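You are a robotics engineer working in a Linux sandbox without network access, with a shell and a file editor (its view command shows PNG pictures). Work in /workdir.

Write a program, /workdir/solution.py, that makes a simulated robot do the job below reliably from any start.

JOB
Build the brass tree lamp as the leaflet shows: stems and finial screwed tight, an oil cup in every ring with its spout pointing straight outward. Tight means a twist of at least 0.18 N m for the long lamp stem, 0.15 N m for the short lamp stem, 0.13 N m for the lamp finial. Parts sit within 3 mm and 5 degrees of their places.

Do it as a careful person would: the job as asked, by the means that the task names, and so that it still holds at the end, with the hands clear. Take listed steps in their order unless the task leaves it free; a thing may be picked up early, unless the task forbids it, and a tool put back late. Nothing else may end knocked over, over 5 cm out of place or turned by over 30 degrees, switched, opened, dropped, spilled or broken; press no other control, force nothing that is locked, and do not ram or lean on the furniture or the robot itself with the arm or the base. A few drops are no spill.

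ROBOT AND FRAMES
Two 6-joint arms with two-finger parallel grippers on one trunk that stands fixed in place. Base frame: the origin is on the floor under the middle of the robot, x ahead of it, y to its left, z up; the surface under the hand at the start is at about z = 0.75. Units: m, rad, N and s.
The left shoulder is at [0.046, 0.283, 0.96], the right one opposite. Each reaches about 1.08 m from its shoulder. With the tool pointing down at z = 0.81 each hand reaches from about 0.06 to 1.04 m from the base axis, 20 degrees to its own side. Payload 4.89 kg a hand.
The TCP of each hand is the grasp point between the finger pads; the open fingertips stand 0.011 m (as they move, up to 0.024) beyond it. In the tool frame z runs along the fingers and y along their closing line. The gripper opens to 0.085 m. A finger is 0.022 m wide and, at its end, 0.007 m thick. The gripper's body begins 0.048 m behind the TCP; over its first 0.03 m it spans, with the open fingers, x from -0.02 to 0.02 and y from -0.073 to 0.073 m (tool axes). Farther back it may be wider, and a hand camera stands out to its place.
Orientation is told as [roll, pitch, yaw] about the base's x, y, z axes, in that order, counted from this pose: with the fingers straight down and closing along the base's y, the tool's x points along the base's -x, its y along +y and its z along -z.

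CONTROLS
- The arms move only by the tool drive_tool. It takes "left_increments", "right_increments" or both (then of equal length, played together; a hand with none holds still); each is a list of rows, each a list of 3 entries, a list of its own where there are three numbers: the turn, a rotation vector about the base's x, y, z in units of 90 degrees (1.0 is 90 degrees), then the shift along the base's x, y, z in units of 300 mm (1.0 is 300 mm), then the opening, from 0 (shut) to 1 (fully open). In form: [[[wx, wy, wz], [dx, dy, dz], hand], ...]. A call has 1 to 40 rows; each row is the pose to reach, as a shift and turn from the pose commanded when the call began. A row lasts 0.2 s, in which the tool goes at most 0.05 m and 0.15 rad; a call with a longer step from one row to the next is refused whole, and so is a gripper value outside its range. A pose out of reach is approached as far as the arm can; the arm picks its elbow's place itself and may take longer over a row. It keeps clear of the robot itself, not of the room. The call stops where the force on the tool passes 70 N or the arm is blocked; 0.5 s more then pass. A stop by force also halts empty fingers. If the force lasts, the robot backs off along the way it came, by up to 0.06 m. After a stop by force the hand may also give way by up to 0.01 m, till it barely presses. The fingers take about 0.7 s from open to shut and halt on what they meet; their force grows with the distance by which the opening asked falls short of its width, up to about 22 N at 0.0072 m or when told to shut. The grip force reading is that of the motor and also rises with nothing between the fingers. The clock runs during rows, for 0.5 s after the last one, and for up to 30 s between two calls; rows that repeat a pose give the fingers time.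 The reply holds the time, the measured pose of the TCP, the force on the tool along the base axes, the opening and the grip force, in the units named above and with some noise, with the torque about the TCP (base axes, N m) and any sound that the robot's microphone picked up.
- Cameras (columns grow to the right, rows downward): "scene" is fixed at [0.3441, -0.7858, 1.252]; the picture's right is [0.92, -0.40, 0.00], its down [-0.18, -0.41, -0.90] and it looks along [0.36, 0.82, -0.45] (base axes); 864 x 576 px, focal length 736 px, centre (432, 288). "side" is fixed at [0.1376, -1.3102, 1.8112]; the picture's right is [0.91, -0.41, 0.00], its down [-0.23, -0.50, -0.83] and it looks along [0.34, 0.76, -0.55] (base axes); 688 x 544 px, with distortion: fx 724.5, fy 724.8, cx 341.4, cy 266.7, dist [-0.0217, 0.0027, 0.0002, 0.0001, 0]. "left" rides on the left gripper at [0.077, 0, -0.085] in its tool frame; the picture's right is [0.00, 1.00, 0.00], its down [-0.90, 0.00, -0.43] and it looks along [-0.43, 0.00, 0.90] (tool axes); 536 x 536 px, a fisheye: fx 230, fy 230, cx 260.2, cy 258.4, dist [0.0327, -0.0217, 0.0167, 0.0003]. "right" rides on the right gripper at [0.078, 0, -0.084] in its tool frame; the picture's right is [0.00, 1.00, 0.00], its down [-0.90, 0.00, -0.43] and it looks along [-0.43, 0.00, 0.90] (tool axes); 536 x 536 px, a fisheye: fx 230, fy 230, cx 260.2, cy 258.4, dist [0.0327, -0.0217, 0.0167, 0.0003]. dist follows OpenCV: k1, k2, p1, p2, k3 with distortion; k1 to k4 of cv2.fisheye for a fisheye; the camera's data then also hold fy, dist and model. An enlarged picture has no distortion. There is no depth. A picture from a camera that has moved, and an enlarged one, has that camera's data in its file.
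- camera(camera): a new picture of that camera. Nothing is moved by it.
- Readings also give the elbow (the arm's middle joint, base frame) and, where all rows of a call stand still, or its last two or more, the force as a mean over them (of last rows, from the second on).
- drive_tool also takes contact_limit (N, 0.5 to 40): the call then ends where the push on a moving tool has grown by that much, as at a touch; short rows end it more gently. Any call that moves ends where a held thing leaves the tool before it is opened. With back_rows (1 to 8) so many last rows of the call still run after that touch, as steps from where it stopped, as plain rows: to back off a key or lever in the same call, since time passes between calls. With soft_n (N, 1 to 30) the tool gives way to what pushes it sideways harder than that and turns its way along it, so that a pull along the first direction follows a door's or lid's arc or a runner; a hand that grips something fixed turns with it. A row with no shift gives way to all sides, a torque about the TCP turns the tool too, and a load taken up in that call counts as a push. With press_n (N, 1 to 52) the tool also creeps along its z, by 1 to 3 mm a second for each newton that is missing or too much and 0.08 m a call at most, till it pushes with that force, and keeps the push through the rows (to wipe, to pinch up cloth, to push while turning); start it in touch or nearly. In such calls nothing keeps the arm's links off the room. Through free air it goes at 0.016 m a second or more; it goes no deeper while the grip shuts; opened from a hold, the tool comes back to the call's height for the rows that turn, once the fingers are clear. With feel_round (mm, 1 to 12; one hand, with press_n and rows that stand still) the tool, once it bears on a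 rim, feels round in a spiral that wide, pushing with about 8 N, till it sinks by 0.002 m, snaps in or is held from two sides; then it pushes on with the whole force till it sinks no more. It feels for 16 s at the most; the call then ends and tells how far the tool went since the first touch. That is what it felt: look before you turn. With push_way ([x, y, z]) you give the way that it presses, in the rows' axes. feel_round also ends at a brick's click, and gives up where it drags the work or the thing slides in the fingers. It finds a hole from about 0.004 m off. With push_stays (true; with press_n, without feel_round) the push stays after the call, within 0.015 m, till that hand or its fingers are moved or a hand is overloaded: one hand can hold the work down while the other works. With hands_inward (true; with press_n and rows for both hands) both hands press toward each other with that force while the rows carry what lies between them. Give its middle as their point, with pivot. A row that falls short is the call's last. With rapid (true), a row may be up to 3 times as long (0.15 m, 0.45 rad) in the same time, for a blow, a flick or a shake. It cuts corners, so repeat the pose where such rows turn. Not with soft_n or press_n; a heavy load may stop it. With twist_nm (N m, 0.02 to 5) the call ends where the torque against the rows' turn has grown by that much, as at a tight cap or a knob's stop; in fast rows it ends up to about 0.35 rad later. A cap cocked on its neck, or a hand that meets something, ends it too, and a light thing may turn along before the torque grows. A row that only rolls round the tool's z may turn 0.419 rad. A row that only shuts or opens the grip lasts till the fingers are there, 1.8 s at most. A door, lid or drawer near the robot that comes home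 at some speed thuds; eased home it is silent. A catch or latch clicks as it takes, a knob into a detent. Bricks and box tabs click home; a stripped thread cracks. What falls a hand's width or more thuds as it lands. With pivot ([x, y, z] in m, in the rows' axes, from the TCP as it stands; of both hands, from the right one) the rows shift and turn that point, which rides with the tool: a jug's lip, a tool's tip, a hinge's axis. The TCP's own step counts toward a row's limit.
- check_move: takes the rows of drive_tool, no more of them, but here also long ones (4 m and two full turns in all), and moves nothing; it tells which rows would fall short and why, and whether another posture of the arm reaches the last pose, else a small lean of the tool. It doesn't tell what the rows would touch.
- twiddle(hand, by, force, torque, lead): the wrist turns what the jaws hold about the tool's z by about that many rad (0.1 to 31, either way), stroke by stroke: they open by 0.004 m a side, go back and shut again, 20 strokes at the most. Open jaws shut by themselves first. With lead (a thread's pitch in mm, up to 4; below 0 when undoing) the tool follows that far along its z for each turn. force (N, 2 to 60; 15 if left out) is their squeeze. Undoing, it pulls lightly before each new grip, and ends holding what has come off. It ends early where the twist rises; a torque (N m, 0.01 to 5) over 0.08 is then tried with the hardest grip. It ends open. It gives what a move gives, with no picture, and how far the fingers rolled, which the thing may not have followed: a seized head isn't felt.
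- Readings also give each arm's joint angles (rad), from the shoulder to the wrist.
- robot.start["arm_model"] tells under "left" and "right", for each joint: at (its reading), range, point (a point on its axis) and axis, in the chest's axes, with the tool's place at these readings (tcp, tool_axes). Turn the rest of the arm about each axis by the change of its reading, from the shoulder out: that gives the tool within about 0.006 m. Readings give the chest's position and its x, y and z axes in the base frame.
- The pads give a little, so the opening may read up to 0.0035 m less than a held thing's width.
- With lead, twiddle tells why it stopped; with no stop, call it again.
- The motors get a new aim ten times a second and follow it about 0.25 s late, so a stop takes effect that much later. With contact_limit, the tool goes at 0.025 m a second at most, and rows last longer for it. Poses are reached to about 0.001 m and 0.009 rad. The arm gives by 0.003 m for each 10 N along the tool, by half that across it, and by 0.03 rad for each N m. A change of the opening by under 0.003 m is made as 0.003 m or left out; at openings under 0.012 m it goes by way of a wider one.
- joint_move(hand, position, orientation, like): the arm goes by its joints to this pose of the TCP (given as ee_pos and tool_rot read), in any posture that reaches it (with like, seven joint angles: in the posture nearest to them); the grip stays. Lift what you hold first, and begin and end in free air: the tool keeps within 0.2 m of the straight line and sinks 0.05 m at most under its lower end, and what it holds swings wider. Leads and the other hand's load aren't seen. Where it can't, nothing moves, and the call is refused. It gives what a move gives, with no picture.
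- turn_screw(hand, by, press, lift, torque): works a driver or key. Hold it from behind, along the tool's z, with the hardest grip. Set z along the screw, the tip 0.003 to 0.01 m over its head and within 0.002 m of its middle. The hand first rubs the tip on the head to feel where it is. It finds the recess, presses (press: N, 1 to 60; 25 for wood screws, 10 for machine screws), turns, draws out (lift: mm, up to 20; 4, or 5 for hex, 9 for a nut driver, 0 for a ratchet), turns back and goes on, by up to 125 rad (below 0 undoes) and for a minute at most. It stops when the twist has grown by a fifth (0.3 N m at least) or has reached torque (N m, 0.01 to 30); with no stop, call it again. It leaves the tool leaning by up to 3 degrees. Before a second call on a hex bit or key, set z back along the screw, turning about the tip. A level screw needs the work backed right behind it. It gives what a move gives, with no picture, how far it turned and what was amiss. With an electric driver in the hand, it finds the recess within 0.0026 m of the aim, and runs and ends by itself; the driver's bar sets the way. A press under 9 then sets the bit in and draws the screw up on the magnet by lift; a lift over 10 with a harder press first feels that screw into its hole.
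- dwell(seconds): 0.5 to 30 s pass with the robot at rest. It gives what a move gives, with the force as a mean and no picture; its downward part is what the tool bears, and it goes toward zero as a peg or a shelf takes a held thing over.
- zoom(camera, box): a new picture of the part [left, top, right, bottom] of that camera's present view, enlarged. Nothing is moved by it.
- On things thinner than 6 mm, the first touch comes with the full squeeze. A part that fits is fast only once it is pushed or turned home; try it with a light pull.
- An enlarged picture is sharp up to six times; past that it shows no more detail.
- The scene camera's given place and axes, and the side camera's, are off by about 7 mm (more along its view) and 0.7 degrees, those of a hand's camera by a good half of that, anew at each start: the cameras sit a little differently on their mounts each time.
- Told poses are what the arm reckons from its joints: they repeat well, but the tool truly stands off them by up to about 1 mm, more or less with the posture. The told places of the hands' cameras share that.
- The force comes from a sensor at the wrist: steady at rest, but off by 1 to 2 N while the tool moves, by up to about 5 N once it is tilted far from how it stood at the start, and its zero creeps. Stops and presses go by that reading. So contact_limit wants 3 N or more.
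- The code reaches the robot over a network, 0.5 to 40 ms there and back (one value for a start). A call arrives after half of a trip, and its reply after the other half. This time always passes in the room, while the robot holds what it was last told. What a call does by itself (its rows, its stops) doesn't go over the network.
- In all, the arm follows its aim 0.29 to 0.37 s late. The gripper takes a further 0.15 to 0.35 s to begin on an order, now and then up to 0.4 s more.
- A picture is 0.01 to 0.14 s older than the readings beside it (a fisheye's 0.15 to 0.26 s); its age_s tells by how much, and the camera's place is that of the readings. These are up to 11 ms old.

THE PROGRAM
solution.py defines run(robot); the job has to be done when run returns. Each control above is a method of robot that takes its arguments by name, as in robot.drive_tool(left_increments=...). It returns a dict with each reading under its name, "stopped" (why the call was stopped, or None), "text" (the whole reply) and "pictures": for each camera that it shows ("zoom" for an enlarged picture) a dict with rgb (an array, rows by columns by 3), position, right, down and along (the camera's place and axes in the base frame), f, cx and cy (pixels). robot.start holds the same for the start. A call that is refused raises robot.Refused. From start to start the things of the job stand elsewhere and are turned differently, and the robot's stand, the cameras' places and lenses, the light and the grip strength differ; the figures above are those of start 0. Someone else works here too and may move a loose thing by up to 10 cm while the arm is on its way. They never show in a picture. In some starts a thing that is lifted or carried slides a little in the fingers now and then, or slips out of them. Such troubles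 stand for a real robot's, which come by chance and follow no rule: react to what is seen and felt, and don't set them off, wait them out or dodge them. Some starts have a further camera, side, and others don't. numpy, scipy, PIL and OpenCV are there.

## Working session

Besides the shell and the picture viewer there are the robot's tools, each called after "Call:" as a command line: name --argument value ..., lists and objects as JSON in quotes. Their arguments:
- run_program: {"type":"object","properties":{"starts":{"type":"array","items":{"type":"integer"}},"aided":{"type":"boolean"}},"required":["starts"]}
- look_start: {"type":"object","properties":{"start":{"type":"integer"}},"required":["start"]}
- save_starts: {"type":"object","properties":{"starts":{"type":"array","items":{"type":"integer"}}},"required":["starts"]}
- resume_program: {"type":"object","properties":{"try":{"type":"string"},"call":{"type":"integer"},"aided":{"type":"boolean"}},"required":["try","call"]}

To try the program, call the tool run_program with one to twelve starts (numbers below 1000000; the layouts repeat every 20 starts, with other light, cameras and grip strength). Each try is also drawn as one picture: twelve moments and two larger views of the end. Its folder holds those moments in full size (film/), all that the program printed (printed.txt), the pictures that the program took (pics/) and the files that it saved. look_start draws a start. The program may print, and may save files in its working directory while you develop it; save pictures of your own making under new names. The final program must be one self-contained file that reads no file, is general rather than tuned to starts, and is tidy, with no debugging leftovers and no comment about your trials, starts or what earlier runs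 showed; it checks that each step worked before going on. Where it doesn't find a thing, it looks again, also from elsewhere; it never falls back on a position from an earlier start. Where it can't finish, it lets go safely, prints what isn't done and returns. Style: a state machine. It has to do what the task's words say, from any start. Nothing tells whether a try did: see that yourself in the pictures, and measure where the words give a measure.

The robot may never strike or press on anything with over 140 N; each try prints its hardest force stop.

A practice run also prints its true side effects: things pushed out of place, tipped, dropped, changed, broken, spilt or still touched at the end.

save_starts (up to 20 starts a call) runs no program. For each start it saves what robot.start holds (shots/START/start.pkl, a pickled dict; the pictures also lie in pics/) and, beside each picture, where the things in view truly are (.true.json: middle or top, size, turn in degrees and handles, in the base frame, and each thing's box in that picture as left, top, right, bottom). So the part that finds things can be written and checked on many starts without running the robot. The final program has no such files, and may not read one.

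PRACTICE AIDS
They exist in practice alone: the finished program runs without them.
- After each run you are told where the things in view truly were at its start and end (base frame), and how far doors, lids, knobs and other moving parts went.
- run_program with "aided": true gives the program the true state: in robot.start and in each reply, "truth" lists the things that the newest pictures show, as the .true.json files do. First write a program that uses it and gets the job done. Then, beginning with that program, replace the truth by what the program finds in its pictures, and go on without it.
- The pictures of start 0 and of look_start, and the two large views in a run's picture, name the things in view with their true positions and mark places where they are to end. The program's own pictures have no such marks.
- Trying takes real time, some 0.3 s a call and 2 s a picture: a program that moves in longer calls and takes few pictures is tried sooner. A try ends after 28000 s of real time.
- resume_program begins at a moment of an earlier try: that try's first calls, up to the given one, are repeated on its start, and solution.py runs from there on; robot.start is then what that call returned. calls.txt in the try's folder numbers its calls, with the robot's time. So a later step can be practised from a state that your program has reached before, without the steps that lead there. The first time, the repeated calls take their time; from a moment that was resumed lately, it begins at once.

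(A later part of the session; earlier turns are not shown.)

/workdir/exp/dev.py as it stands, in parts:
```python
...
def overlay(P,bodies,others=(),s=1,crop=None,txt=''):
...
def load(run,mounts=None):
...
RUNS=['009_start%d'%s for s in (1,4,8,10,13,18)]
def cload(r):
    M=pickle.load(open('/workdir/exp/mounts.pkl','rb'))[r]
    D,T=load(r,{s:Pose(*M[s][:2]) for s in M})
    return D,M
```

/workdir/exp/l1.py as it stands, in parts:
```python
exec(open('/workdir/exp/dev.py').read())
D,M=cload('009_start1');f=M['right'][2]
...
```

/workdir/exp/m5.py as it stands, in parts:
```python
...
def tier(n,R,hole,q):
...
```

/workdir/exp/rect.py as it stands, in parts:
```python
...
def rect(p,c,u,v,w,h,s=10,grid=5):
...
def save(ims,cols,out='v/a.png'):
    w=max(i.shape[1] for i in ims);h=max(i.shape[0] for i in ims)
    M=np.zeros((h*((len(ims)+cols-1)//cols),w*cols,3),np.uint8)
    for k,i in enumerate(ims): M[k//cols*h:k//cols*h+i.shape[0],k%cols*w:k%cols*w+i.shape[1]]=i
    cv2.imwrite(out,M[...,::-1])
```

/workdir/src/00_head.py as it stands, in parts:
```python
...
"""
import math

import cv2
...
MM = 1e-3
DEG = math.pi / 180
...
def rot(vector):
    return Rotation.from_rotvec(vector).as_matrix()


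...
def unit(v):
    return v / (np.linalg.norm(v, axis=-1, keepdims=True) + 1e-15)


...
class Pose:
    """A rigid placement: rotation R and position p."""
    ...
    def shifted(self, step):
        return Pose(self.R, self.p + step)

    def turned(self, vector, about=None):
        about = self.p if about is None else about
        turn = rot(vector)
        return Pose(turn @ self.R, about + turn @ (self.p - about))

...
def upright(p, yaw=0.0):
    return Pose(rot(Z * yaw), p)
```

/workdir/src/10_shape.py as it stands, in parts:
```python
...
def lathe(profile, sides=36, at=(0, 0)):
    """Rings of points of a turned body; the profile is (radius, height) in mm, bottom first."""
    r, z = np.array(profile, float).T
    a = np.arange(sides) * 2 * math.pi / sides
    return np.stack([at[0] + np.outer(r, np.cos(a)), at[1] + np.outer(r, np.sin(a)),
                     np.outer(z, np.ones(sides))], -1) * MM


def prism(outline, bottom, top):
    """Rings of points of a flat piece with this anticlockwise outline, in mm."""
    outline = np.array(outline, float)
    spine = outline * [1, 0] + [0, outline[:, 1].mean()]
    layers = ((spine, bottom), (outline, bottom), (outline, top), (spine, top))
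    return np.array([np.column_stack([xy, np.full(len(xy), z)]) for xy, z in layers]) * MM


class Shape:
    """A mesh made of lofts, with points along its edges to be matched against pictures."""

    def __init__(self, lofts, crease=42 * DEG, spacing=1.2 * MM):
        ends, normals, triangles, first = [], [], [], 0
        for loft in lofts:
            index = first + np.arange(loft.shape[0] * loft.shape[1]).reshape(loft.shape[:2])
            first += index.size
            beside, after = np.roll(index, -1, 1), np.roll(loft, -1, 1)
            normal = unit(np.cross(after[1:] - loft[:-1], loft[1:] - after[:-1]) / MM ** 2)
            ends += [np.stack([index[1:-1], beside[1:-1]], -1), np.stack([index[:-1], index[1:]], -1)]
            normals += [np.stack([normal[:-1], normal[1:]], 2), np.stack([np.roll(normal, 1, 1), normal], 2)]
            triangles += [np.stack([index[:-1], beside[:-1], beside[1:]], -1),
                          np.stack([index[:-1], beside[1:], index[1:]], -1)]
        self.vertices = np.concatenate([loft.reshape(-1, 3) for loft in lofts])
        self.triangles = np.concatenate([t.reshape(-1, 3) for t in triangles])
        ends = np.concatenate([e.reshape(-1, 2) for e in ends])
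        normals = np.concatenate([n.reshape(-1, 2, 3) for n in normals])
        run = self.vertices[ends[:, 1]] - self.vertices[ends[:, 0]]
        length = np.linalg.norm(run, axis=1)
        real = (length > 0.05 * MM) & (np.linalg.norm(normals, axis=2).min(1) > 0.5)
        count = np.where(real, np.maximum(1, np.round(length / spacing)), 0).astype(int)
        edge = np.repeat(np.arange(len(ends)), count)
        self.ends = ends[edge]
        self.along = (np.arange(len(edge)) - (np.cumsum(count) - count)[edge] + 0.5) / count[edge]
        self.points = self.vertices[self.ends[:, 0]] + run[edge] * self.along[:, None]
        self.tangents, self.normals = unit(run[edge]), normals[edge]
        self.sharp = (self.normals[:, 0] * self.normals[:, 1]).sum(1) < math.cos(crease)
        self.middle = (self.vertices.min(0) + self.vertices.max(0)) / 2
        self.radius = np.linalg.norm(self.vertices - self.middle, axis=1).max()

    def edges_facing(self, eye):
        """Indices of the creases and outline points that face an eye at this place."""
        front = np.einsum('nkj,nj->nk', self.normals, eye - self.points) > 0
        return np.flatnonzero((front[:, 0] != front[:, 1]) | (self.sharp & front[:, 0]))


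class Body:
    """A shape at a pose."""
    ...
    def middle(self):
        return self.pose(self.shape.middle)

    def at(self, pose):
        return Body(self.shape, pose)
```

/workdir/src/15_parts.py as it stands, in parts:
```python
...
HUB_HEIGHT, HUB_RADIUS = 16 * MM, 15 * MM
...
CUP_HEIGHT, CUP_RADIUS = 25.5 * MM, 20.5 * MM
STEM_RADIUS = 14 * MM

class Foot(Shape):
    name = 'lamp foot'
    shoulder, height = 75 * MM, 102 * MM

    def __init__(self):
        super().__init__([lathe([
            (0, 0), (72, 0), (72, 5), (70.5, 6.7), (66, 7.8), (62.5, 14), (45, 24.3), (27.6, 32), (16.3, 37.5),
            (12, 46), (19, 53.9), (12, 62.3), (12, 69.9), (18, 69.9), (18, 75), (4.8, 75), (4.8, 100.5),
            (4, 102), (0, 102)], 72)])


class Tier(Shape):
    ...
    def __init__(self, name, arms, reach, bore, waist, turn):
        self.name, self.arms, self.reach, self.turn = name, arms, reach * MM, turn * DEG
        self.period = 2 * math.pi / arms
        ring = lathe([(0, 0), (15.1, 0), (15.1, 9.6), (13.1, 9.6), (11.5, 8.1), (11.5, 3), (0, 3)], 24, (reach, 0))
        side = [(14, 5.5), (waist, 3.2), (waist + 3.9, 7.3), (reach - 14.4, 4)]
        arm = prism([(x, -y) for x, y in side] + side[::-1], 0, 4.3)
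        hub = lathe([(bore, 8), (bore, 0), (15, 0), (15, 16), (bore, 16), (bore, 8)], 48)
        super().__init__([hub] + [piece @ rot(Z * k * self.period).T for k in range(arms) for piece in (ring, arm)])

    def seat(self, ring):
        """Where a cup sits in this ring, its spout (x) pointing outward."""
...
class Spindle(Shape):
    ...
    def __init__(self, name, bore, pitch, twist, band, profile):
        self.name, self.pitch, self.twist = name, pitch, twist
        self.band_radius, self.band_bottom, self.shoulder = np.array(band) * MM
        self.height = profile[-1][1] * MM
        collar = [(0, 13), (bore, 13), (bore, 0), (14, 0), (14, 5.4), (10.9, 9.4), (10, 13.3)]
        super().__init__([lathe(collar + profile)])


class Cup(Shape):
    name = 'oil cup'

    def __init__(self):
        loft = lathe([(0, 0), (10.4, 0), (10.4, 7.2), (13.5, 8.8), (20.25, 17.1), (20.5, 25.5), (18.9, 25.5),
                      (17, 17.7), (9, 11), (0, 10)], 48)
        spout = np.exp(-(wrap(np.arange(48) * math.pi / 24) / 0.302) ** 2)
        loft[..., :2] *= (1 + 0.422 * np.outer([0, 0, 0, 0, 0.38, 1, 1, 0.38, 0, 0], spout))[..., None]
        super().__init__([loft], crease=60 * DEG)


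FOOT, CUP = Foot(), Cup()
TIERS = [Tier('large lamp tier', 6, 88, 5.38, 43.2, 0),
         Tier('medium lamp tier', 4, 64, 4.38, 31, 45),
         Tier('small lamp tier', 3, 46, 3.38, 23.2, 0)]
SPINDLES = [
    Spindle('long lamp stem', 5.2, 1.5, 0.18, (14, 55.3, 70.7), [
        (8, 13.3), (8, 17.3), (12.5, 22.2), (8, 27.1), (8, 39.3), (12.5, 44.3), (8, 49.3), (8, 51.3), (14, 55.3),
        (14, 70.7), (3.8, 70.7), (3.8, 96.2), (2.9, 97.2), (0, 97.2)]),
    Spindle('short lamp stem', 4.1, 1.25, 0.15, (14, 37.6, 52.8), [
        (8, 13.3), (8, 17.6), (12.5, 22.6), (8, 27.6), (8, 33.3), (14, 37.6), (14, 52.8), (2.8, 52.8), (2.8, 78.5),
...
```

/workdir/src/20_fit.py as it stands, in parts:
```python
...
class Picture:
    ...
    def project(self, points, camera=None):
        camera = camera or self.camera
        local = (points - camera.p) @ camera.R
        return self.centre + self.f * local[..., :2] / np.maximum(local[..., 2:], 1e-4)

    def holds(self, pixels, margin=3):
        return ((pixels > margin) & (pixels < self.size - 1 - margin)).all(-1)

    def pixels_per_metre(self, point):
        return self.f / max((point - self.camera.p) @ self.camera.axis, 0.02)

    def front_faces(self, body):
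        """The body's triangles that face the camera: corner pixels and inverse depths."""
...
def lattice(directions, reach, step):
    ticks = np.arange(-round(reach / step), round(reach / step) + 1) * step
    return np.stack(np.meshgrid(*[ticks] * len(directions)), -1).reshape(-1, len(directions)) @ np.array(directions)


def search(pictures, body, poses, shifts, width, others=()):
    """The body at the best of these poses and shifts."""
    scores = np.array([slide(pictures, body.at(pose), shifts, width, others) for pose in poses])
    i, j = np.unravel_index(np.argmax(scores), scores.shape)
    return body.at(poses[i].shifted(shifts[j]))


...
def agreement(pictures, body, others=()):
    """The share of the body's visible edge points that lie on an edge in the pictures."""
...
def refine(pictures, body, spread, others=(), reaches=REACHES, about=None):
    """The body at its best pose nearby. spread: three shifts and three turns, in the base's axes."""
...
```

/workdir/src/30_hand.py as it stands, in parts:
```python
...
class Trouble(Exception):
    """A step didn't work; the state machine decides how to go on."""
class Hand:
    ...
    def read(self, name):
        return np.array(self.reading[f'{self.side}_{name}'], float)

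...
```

View /workdir/v/a.png

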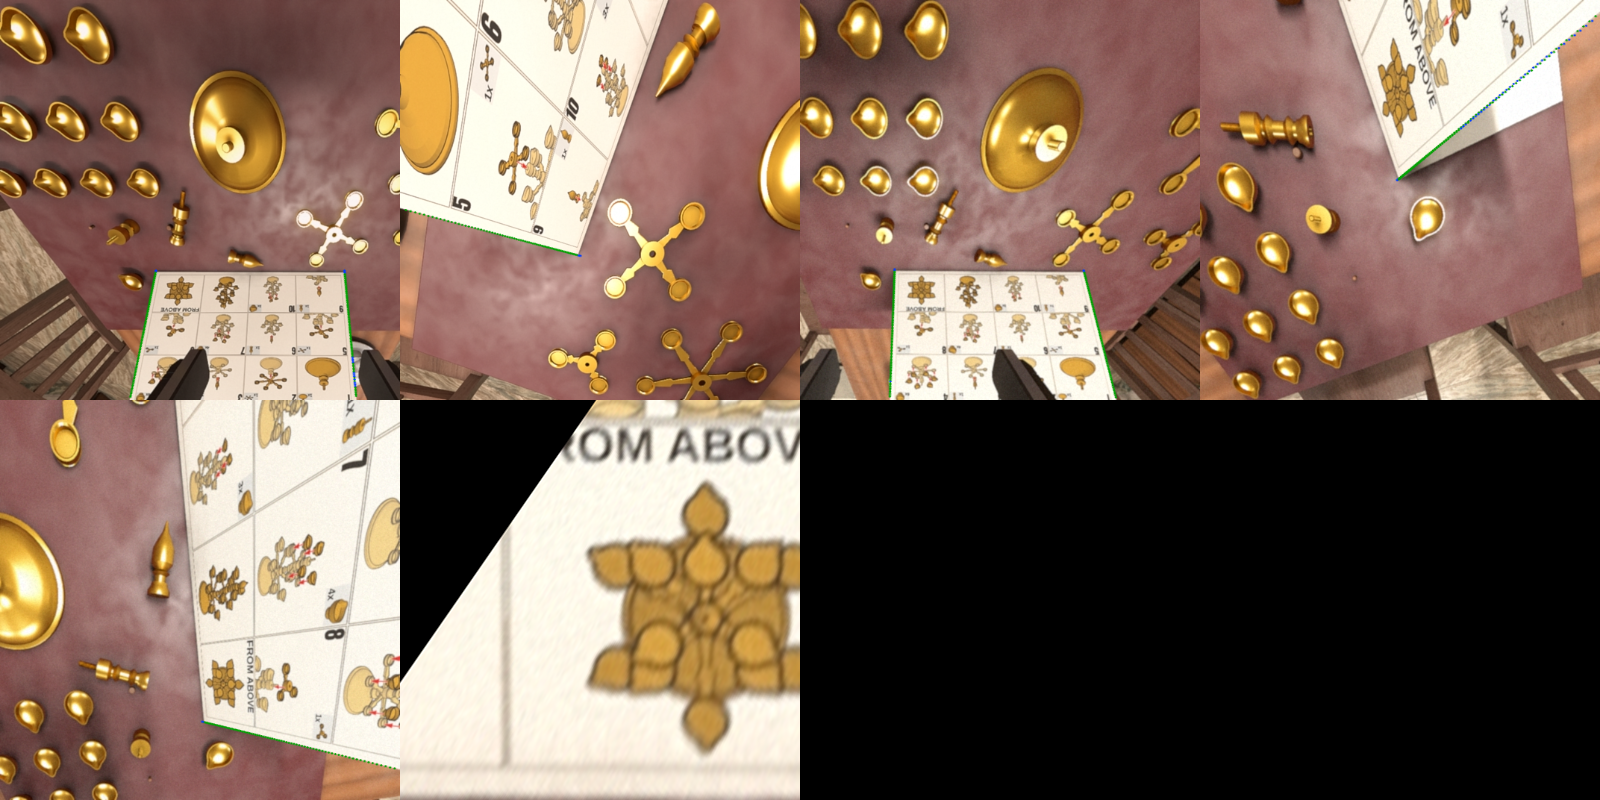

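```bash
cd /workdir && python3 - <<'E'
s=open('src/10_shape.py').read()
s=s.replace('''    def __init__(self, lofts, crease=42 * DEG, spacing=1.2 * MM):
''','''    def __init__(self, lofts, crease=42 * DEG, spacing=1.2 * MM):
        self.spacing = spacing
''')
s=s.replace('''    def edges_facing(self, eye):''','''    @functools.cached_property
    def skin(self):
        """Points spread evenly over the surface."""
        corners, cell = self.vertices[self.triangles], 2 * self.spacing
        area = np.linalg.norm(np.cross(corners[:, 1] - corners[:, 0], corners[:, 2] - corners[:, 0]), axis=1) / 2
        random = np.random.default_rng(0)
        chosen = random.choice(len(area), int(6 * area.sum() / cell ** 2), p=area / area.sum())
        inner = np.einsum('nk,nkj->nj', random.dirichlet([1, 1, 1], len(chosen)), corners[chosen])
        points = np.concatenate([self.points[self.sharp], inner])
        return points[np.unique(np.floor(points / cell), axis=0, return_index=True)[1]]

    def edges_facing(self, eye):''')
s=s.replace('''    def at(self, pose):''','''    @functools.cached_property
    def skin(self):
        return self.pose(self.shape.skin)

    def at(self, pose):''')
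open('src/10_shape.py','w').write(s)
s=open('src/00_head.py').read()
s=s.replace("import math\n","import functools\nimport math\n")
open('src/00_head.py','w').write(s)

s=open('src/15_parts.py').read()
s=s.replace('''            (4, 102), (0, 102)], 72)])
''','''            (4, 102), (0, 102)], 72)])
        self.rests = [Rest(Pose(), 8 * MM, 0)]
''')
s=s.replace('''for piece in (ring, arm)])
''','''for piece in (ring, arm)])
        self.rests = [Rest(Pose(), 5 * MM, self.period), Rest(Pose(rot(X * math.pi), Z * HUB_HEIGHT), 12 * MM, self.period)]
''')
s=s.replace('''        super().__init__([lathe(collar + profile)])
''','''        super().__init__([lathe(collar + profile)])
        sag = (STEM_RADIUS - self.band_radius) / self.band_bottom
        lying = Pose(rot(Y * (math.pi / 2 + sag)), (-self.height / 2, 0, STEM_RADIUS))
        self.rests = [Rest(Pose(), self.shoulder - 5 * MM, 0), Rest(lying, STEM_RADIUS, 2 * math.pi)]
''')
s=s.replace('''        super().__init__([loft], crease=60 * DEG)
''','''        super().__init__([loft], crease=60 * DEG)
        self.rests = [Rest(Pose(), 22 * MM, 2 * math.pi), Rest(Pose(rot(X * math.pi), Z * CUP_HEIGHT), 6 * MM, 2 * math.pi)]
''')
s=s.replace('''class Foot(Shape):''','''Rest = collections.namedtuple('Rest', 'pose height period')
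Rest.__doc__ = 'A way to lie on the table: the pose, the height of the widest section, the turn that repeats it.'


class Foot(Shape):''')
s+='''PARTS = collections.Counter({FOOT: 1, CUP: sum(tier.arms for tier in TIERS), **dict.fromkeys(TIERS + SPINDLES, 1)})

LEAFLET_SIZE, LEAFLET_LEAN = np.array([420, 297]), 30 * DEG
LEAFLET_TOP = LEAFLET_SIZE[1] * np.array([math.sin(LEAFLET_LEAN), math.cos(LEAFLET_LEAN)])


def across_leaflet(outline):
    """A body as wide as the leaflet with this side view (x, z); the origin is the middle of its lower edge."""
    return Shape([prism(outline, -LEAFLET_SIZE[0] / 2, LEAFLET_SIZE[0] / 2) @ rot(X * math.pi / 2).T], spacing=3 * MM)


LEAFLET = across_leaflet([(0, 0), (2, 0), LEAFLET_TOP + (2, 0), LEAFLET_TOP])
LEAFLET_WITH_STAND = across_leaflet([(0, 0), (LEAFLET_TOP[0] + 10, 0), LEAFLET_TOP + (10, 0), LEAFLET_TOP])
'''
open('src/15_parts.py','w').write(s)
s=open('src/00_head.py').read()
s=s.replace("import functools\n","import collections\nimport functools\n")
open('src/00_head.py','w').write(s)
s=open('src/10_shape.py').read()
s=s.replace('''    spine = outline * [1, 0] + [0, outline[:, 1].mean()]
''','''    spine = (outline + outline[::-1]) / 2
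''').replace('''with this anticlockwise outline, in mm."""''','''with this anticlockwise outline, in mm.

    The outline runs out along one side and back along the other, with as many points on each.
    """''')
open('src/10_shape.py','w').write(s)
E
cat > src/27_find.py <<'E'


# ---------------------------------------------------------------- finding things on the table

CELL = 2 * MM


def fill(image, triangles):
    """Sets the pixels of these triangles to one."""
    for corners in np.round(np.clip(triangles, -1e4, 1e4) * 8).astype(np.int32):
        cv2.fillConvexPoly(image, corners, 1, shift=3)
    return image


def disc(radius):
    return cv2.getStructuringElement(cv2.MORPH_ELLIPSE, (2 * round(radius / CELL) + 1,) * 2)


@functools.cache
def templates(shape, rest):
    """For each turn of a resting shape: its pose, and a filter that answers to its outline from above."""
    count = max(1, math.ceil(rest.period * shape.radius / (7 * MM)))
    half = math.ceil((np.linalg.norm(rest.pose(shape.vertices)[:, :2], axis=1).max() + 10 * MM) / CELL)
    result = []
    for k in range(count):
        pose = upright(np.zeros(3), k * rest.period / count) @ rest.pose
        corners = (pose(shape.vertices)[:, :2] / CELL + half + 0.5) * 4 - 0.5
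        fine = fill(np.zeros((8 * half + 4,) * 2, np.float32), corners[shape.triangles])
        inside = cv2.resize(fine, None, fx=0.25, fy=0.25, interpolation=cv2.INTER_AREA)
        around = cv2.dilate(inside, disc(8 * MM)) - inside
        result.append((pose, inside / inside.sum() - around / around.sum()))
    return result


class Plan:
    """Pictures laid over a level grid between two corners, leaving out what the screens hide."""

    def __init__(self, pictures, low, high, level, screens=()):
        self.pictures, self.screens, self.low, self.level = pictures, list(screens), np.array(low[:2]), level
        x, y = np.meshgrid(*[np.arange(a, b, CELL) for a, b in zip(low[:2], high[:2])])
        self.points = np.dstack([x, y, np.full(x.shape, level)])
        self.open = []
        for picture in pictures:
            covered = np.zeros(picture.brass.shape, np.uint8)
            for body in self.screens + picture.blockers:
                fill(covered, picture.front_faces(body)[0])
            self.open.append(1 - cv2.dilate(covered, np.ones((5, 5))).astype(np.float32))

    def layer(self, height, image_of):
        """The mean of the pictures' values in each cell at this height, and how many see the cell."""
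        total, seen = np.zeros((2, *self.points.shape[:2]), np.float32)
        for picture, visible in zip(self.pictures, self.open):
            pixels = picture.project(self.points + height * Z).clip(-9, 9999).astype(np.float32)
            total += cv2.remap(image_of(picture) * visible, pixels, None, cv2.INTER_LINEAR)
            seen += cv2.remap(visible, pixels, None, cv2.INTER_LINEAR)
        return total / np.maximum(seen, 0.5), seen

    def cells(self, points):
        """Rows and columns of the cells under these points."""
        cell = np.round((points[..., :2] - self.low) / CELL).astype(int)
        return cell[..., 1].clip(0, self.points.shape[0] - 1), cell[..., 0].clip(0, self.points.shape[1] - 1)

    def candidates(self, shape, rest, most, taken):
        """The likeliest places of a shape resting this way, as scores and bodies."""
        brass = self.layer(rest.height, lambda picture: picture.brass)[0] * ~taken
        turns = templates(shape, rest)
        answers = np.array([cv2.filter2D(brass, -1, kernel, borderType=cv2.BORDER_CONSTANT) for _, kernel in turns])
        best = answers.max(0)
        rows, columns = np.nonzero((best > 0.33) & (best == cv2.dilate(best, disc(14 * MM))))
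        for k in np.argsort(-best[rows, columns])[:most]:
            scores = answers[:, rows[k], columns[k]]
            yield scores.max(), Body(shape, turns[np.argmax(scores)][0].shifted(self.points[rows[k], columns[k]]))

    def views_of(self, body):
        """The pictures that show the body best."""
        def worth(k):
            picture = self.pictures[k]
            pixels = picture.project(body.skin[::20])[None].clip(-9, 9999).astype(np.float32)
            shown = cv2.remap(self.open[k], pixels, None, cv2.INTER_LINEAR).mean()
            return shown ** 3 * picture.pixels_per_metre(body.middle) * (shown > 0.4)
        return [self.pictures[k] for k in sorted(range(len(self.pictures)), key=worth)[::-1][:3] if worth(k)]

    def find(self, wanted):
        """Bodies for as many of the wanted shapes as the pictures bear out. Large ones are sought first."""
        found, taken = [], np.zeros(self.points.shape[:2], bool)
        for group in ([FOOT], TIERS, [CUP], SPINDLES):
            trials = []
            for shape in (s for s in group if wanted[s] > 0):
                for rest in shape.rests:
                    for score, body in self.candidates(shape, rest, wanted[shape] + len(group), taken):
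                        views, others = self.views_of(body), self.screens + found
                        body = fit_resting(views, body, others)
                        match = agreement(views, body, others)
                        if match > 0.45 and match + score > 1.05:
                            trials.append((match + score, body))
            for merit, body in sorted(trials, key=lambda trial: -trial[0]):
                if sum(b.shape is body.shape for b in found) < wanted[body.shape]:
                    if taken[self.cells(body.skin)].mean() < 0.25:
                        taken[self.cells(body.skin)] = True
                        taken = cv2.morphologyEx(taken.astype(np.uint8), cv2.MORPH_CLOSE, disc(CELL)) > 0
                        found.append(body)
        return found


def fit_resting(pictures, body, others, reach=3 * MM):
    """The body at its best pose on the table, within about this reach of where it is."""
    turns = [0] if body.shape not in TIERS + [CUP] and body.pose.tilt < 10 * DEG else np.arange(-2, 3)
    poses = [body.pose.turned(Z * k * 1.5 * MM / body.shape.radius, body.pose.p) for k in turns]
    body = search(pictures, body, poses, lattice([X, Y], reach, 1 * MM), 1 * MM, others)
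    return refine(pictures, body, [3 * MM, 3 * MM, 0, 0, 0, 0.1], others)


def find_mat(plan):
    """The outline of the mat, as corner points."""
    mat = cv2.morphologyEx((plan.layer(0, lambda p: p.mat)[0] > 0.6).astype(np.uint8), cv2.MORPH_OPEN, disc(10 * MM))
    outlines = cv2.findContours(mat, cv2.RETR_EXTERNAL, cv2.CHAIN_APPROX_SIMPLE)[0]
    if not outlines:
        raise Trouble('the mat was not seen')
    return cv2.convexHull(max(outlines, key=cv2.contourArea))[:, 0] * CELL + plan.low


def find_leaflet(plan):
    """The leaflet: where its lower part is paper and the strip around that isn't."""
    width, up = LEAFLET_SIZE[0] * MM / 2, unit(np.insert(LEAFLET_TOP, 1, 0))
    rim = [(side, height) for side in (-1, 1) for height in (0.01, 0.03, 0.06, 0.09)]
    inside, outside = (np.array([Y * y + up * gap for y in np.linspace(-0.9, 0.9, 9) * width] +
                                [Y * side * (width - gap) + up * height for side, height in rim])
                       for gap in (0.014, -0.014))
    places, best = plan.points[::4, ::4].reshape(-1, 3), (0.3, None)
    papers = [cv2.blur(picture.paper, (9, 9)) for picture in plan.pictures]
    for yaw in np.arange(-45, 46, 3) * DEG:
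        points = places[:, None] + np.concatenate([inside, outside]) @ rot(Z * yaw).T
        total, seen = 0, 1e-3
        for picture, paper in zip(plan.pictures, papers):
            pixels = picture.project(points).clip(-9, 9999).astype(np.float32)
            total, seen = total + cv2.remap(paper, pixels, None, cv2.INTER_LINEAR), seen + picture.holds(pixels, 0)
        paper_in, paper_out = np.split(total / seen, 2, axis=1)
        scores = (paper_in * (1 - paper_out)).mean(1)
        if scores.max() > best[0]:
            best = scores.max(), upright(places[np.argmax(scores)], yaw)
    if best[1] is None:
        raise Trouble('the leaflet was not seen')
    return fit_leaflet(plan.pictures, best[1])


def fit_leaflet(pictures, pose):
    reaches = np.array([10, 8, 6, 4, 3, 2]) * MM
    board = refine(pictures, Body(LEAFLET, pose), [0.01, 0.01, 0, 0, 0, 0.05], reaches=reaches, about=pose.p)
    return Body(LEAFLET_WITH_STAND, board.pose)
E
cat >> exp/dev.py <<'E'
def aligned(r):
    D,M=cload(r);d=M['right'][2]-M['left'][2]
    for L in D['left'].values():
        for P in L: P.tool=P.tool.shifted(d);P.camera=P.camera.shifted(d)
    return D,M['right'][2]
def planview(plan,bodies=(),h=0,s=1.):
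    im=np.dstack([plan.layer(h,lambda p:np.ascontiguousarray(p.rgb[...,c]))[0] for c in range(3)]).clip(0,255).astype(np.uint8)
    for b in bodies:
        if b.shape.radius>.2: pts=b.skin[b.skin[:,2]<plan.level+.01]
        else: pts=b.skin[::3]
        im[plan.cells(pts)]=(0,255,0) if b.shape not in SPINDLES else [(0,255,255),(0,80,255),(255,255,255)][SPINDLES.index(b.shape)]
    return cv2.resize(np.ascontiguousarray(im.transpose(1,0,2)[::-1,::-1]),None,fx=s,fy=s)
E
cat > exp/f1.py <<'E'
exec(open('/workdir/exp/dev.py').read())
ims=[]
for r in RUNS:
    D,T=load(r);t=time.time()
    plan=Plan(D['left']['wide']+D['right']['wide'],(.4,-.65),(1.15,.65),.75)
    lf=find_leaflet(plan);t1=time.time();mat=find_mat(plan)
    plan=Plan(plan.pictures,(.4,-.65),(1.15,.65),.75,[lf])
    sc=[(round(float(s),2),b.pose.p) for s,b in plan.candidates(FOOT,FOOT.rests[0],3,np.zeros(plan.points.shape[:2],bool))]
    print(r,'leaf',lf.pose.p,round(lf.pose.yaw,3),'mat',mat.min(0),mat.max(0),sc,'%.1f %.1f'%(t1-t,time.time()-t1))
    D,f=aligned(r);pics=D['left']['survey']+D['right']['survey'];t=time.time()
    lf=fit_leaflet(pics+D['left']['wide']+D['right']['wide'],upright([*lf.pose.p[:2],f[2]],lf.pose.yaw))
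    foot=Body(FOOT,upright(f))
    plan=Plan(pics,(.45,-.55),(1.12,.6),f[2],[lf,foot])
    found=plan.find(PARTS-collections.Counter([FOOT]))
    print('   ',lf.pose.p-f,round(lf.pose.yaw,3),len(found),'%.1fs'%(time.time()-t),[(b.shape.name[:6],round(float(agreement(plan.views_of(b),b,plan.screens)),2),round(b.pose.tilt/DEG)) for b in found if b.shape is not CUP],np.array([agreement(plan.views_of(b),b) for b in found if b.shape is CUP]).round(2),np.array([b.pose.yaw/DEG for b in found if b.shape is CUP]).round())
    ims.append(planview(plan,found+[lf],.01))
rect.save(ims,3)
E
python3 exp/f1.py
```

```text
009_start1 leaf [0.792 0.47  0.75 ] -0.628 mat [ 0.544 -0.394] [1.11  0.504] [(0.86, array([0.67 , 0.052, 0.75 ]))] 2.2 0.1
    [0.123 0.421 0.   ] -0.629 17 21.6s [('large ', 0.72, 0), ('medium', 0.71, 0), ('short ', 0.75, 0), ('lamp f', 0.56, 92)] [0.8  0.76 0.74 0.72 0.69 0.69 0.69 0.7  0.68 0.65 0.62 0.62 0.58] [ -91.  -91.  -90.  -90.  -91.  -91.  -90. -136.  -90.  -90.  -90.  -90.  -91.]
009_start4 leaf [ 0.719 -0.339  0.75 ] 0.732 mat [ 0.59  -0.488] [1.148 0.404] [(0.78, array([ 0.776, -0.066,  0.75 ]))] 2.1 0.1
    [-0.05  -0.266  0.   ] 0.749 10 19.8s [('large ', 0.7, 0), ('small ', 0.72, 0), ('medium', 0.68, 0), ('short ', 0.55, 90)] [0.71 0.67 0.66 0.67 0.68 0.61] [-91. -88. -90. -88. -94. -86.]
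009_start8 leaf [ 0.792 -0.466  0.75 ] 0.683 mat [ 0.584 -0.39 ] [1.148 0.456] [(0.91, array([0.722, 0.002, 0.75 ]))] 1.9 0.1
    [ 0.072 -0.465  0.   ] 0.676 12 20.7s [('large ', 0.72, 0), ('medium', 0.74, 0), ('small ', 0.72, 0)] [0.73 0.71 0.68 0.61 0.64 0.6  0.61 0.57 0.57] [ -91.  -89.  -91. -177.  -92.  -91.  -91.  -89.  -88.]
009_start10 leaf [ 0.76 -0.45  0.75] 0.628 mat [ 0.636 -0.408] [1.148 0.518] [(0.67, array([0.768, 0.046, 0.75 ])), (0.36, array([1.088, 0.212, 0.75 ])), (0.34, array([1.09 , 0.242, 0.75 ]))] 2.0 0.1
    [-0.012 -0.501  0.   ] 0.63 13 19.1s [('large ', 0.73, 0), ('medium', 0.76, 0), ('small ', 0.73, 0), ('lamp f', 0.74, 0), ('short ', 0.47, 90)] [0.76 0.76 0.76 0.71 0.71 0.69 0.65 0.47] [ -90.  -90.  -90.  -91.  -80.  -90.  -61. -132.]
009_start13 leaf [ 0.654 -0.291  0.75 ] 0.777 mat [ 0.546 -0.392] [1.108 0.5  ] [(0.76, array([0.73 , 0.036, 0.75 ]))] 2.0 0.1
    [-0.067 -0.328  0.   ] 0.786 9 17.9s [('large ', 0.72, 0), ('medium', 0.73, 0), ('small ', 0.7, 0), ('lamp f', 0.48, 92), ('long l', 0.48, 90)] [0.66 0.63 0.64 0.58] [-90. -91. -90. -90.]
009_start18 leaf [ 0.696 -0.314  0.75 ] 0.736 mat [ 0.588 -0.462] [1.148 0.454] [(0.84, array([ 0.716, -0.016,  0.75 ]))] 1.9 0.1
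    [-0.015 -0.295  0.   ] 0.73 8 18.1s [('medium', 0.71, 0), ('large ', 0.68, 0), ('small ', 0.69, 0), ('short ', 0.85, 0)] [0.8  0.78 0.78 0.7 ] [-90. -90. -90. -90.]
```

View /workdir/v/a.png

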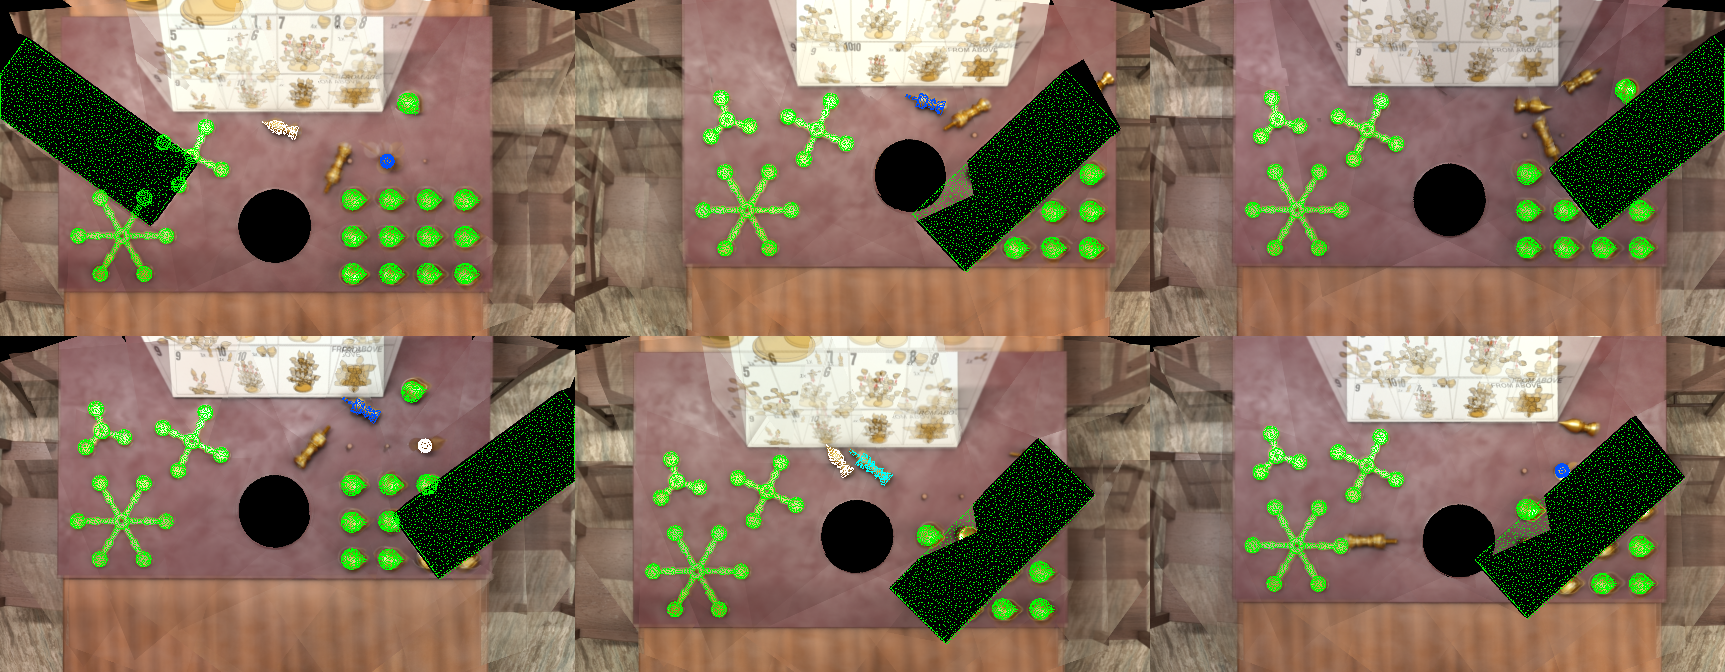

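```bash
cd /workdir && sed -i 's/total, seen = 0, 1e-3/total, seen = 0, 0/; s|np.split(total / seen, 2, axis=1)|np.split(total / np.maximum(seen, 1), 2, axis=1)|' src/27_find.py && cat > exp/f2.py <<'E'
exec(open('/workdir/exp/dev.py').read())
ims=[]
for r in RUNS:
    D,T=load(r);t=time.time()
    plan=Plan(D['left']['wide']+D['right']['wide'],(.4,-.65),(1.15,.65),.75)
    lf=find_leaflet(plan)
    D,f=aligned(r);pics=D['left']['survey']+D['right']['survey'];t=time.time()
    lf=fit_leaflet(pics+D['left']['wide']+D['right']['wide'],upright([*lf.pose.p[:2],f[2]],lf.pose.yaw))
    foot=Body(FOOT,upright(f))
    plan=Plan(pics,(.45,-.55),(1.12,.6),f[2],[lf,foot])
    found=plan.find(PARTS-collections.Counter([FOOT]+SPINDLES))
    taken=np.zeros(plan.points.shape[:2],np.uint8)
    for b in found: taken[plan.cells(b.skin)]=1
    taken=cv2.morphologyEx(taken,cv2.MORPH_CLOSE,disc(CELL))>0
    print(r,lf.pose.p,round(lf.pose.yaw,3),len(found))
    for S in SPINDLES:
        out=[]
        for rest in S.rests:
            for sc,b in plan.candidates(S,rest,4,taken):
                V=plan.views_of(b);b=fit_resting(V,b,plan.screens+found);a=agreement(V,b,plan.screens+found);out.append((a+sc,a,sc,b,V))
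        out.sort(key=lambda o:-o[0])
        print('  ',S.name,[(round(float(o[1]),2),round(float(o[2]),2),tuple((o[3].middle[:2]*1e3).round().astype(int).tolist()),round(o[3].pose.tilt/DEG)) for o in out[:3]])
        _,a,sc,b,V=out[0];P=V[0];im=overlay(P,[b],found,s=3);c=(P.project(b.middle)*3).astype(int)
        ims.append(np.pad(im,((200,200),(200,200),(0,0)))[c[1]+50:c[1]+350,c[0]+50:c[0]+350])
rect.save(ims,6)
E
python3 exp/f2.py
```

```text
009_start1 [0.902 0.045 0.759] 0.001 16
   long lamp stem [(0.44, 0.77, (780, -72), 90), (0.19, 0.62, (804, -84), 90), (0.33, 0.44, (799, -176), 0)]
   short lamp stem [(0.75, 0.63, (799, -175), 0), (0.34, 0.65, (772, -69), 90), (0.24, 0.7, (864, 45), 90)]
   lamp finial [(0.56, 0.8, (865, 40), 92), (0.22, 0.64, (771, -67), 92), (0.37, 0.48, (799, -176), 0)]
009_start4 [ 0.954 -0.057  0.759] -0.006 16
   long lamp stem [(0.49, 0.75, (888, -180), 90), (0.24, 0.63, (904, -205), 90), (0.27, 0.58, (915, -108), 90)]
   short lamp stem [(0.55, 0.71, (917, -100), 90), (0.32, 0.7, (882, -172), 90), (0.21, 0.67, (943, -447), 90)]
   lamp finial [(0.35, 0.72, (943, -444), 92), (0.33, 0.72, (916, -103), 92), (0.27, 0.66, (882, -172), 92)]
009_start8 [ 0.953 -0.002  0.759] -0.011 16
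   long lamp stem [(0.37, 0.75, (833, -198), 90), (0.25, 0.6, (958, -260), 90), (0.19, 0.55, (857, -187), 90)]
   short lamp stem [(0.45, 0.72, (962, -268), 90), (0.31, 0.65, (825, -202), 90), (0.23, 0.7, (906, -172), 90)]
   lamp finial [(0.3, 0.8, (908, -168), 92), (0.29, 0.73, (962, -265), 92), (0.23, 0.65, (824, -202), 92)]
009_start10 [1.004 0.038 0.761] -0.002 16
   long lamp stem [(0.45, 0.81, (900, -29), 90), (0.23, 0.65, (876, -10), 90), (0.28, 0.58, (973, -129), 90)]
   short lamp stem [(0.47, 0.72, (977, -121), 90), (0.34, 0.71, (909, -35), 90), (0.28, 0.62, (901, -251), 0)]
   lamp finial [(0.74, 0.65, (901, -251), 0), (0.28, 0.7, (976, -124), 92), (0.23, 0.65, (910, -35), 92)]
009_start13 [0.9   0.045 0.759] 0.003 16
   long lamp stem [(0.47, 0.75, (862, 11), 90), (0.25, 0.63, (846, -10), 90), (0.23, 0.56, (877, -317), 90)]
   short lamp stem [(0.44, 0.7, (879, -308), 90), (0.4, 0.65, (867, 18), 90), (0.27, 0.69, (878, 76), 90)]
   lamp finial [(0.48, 0.79, (874, 74), 92), (0.3, 0.69, (879, -312), 92), (0.21, 0.64, (868, 19), 92)]
009_start18 [ 0.952 -0.002  0.759] 0.002 16
   long lamp stem [(0.41, 0.72, (712, 153), 90), (0.44, 0.54, (851, -225), 0), (0.23, 0.62, (711, 180), 90)]
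   short lamp stem [(0.85, 0.67, (851, -225), 0), (0.32, 0.66, (710, 144), 90), (0.27, 0.68, (942, -250), 90)]
   lamp finial [(0.48, 0.79, (940, -253), 92), (0.44, 0.54, (851, -225), 0), (0.25, 0.65, (711, 143), 92)]
```

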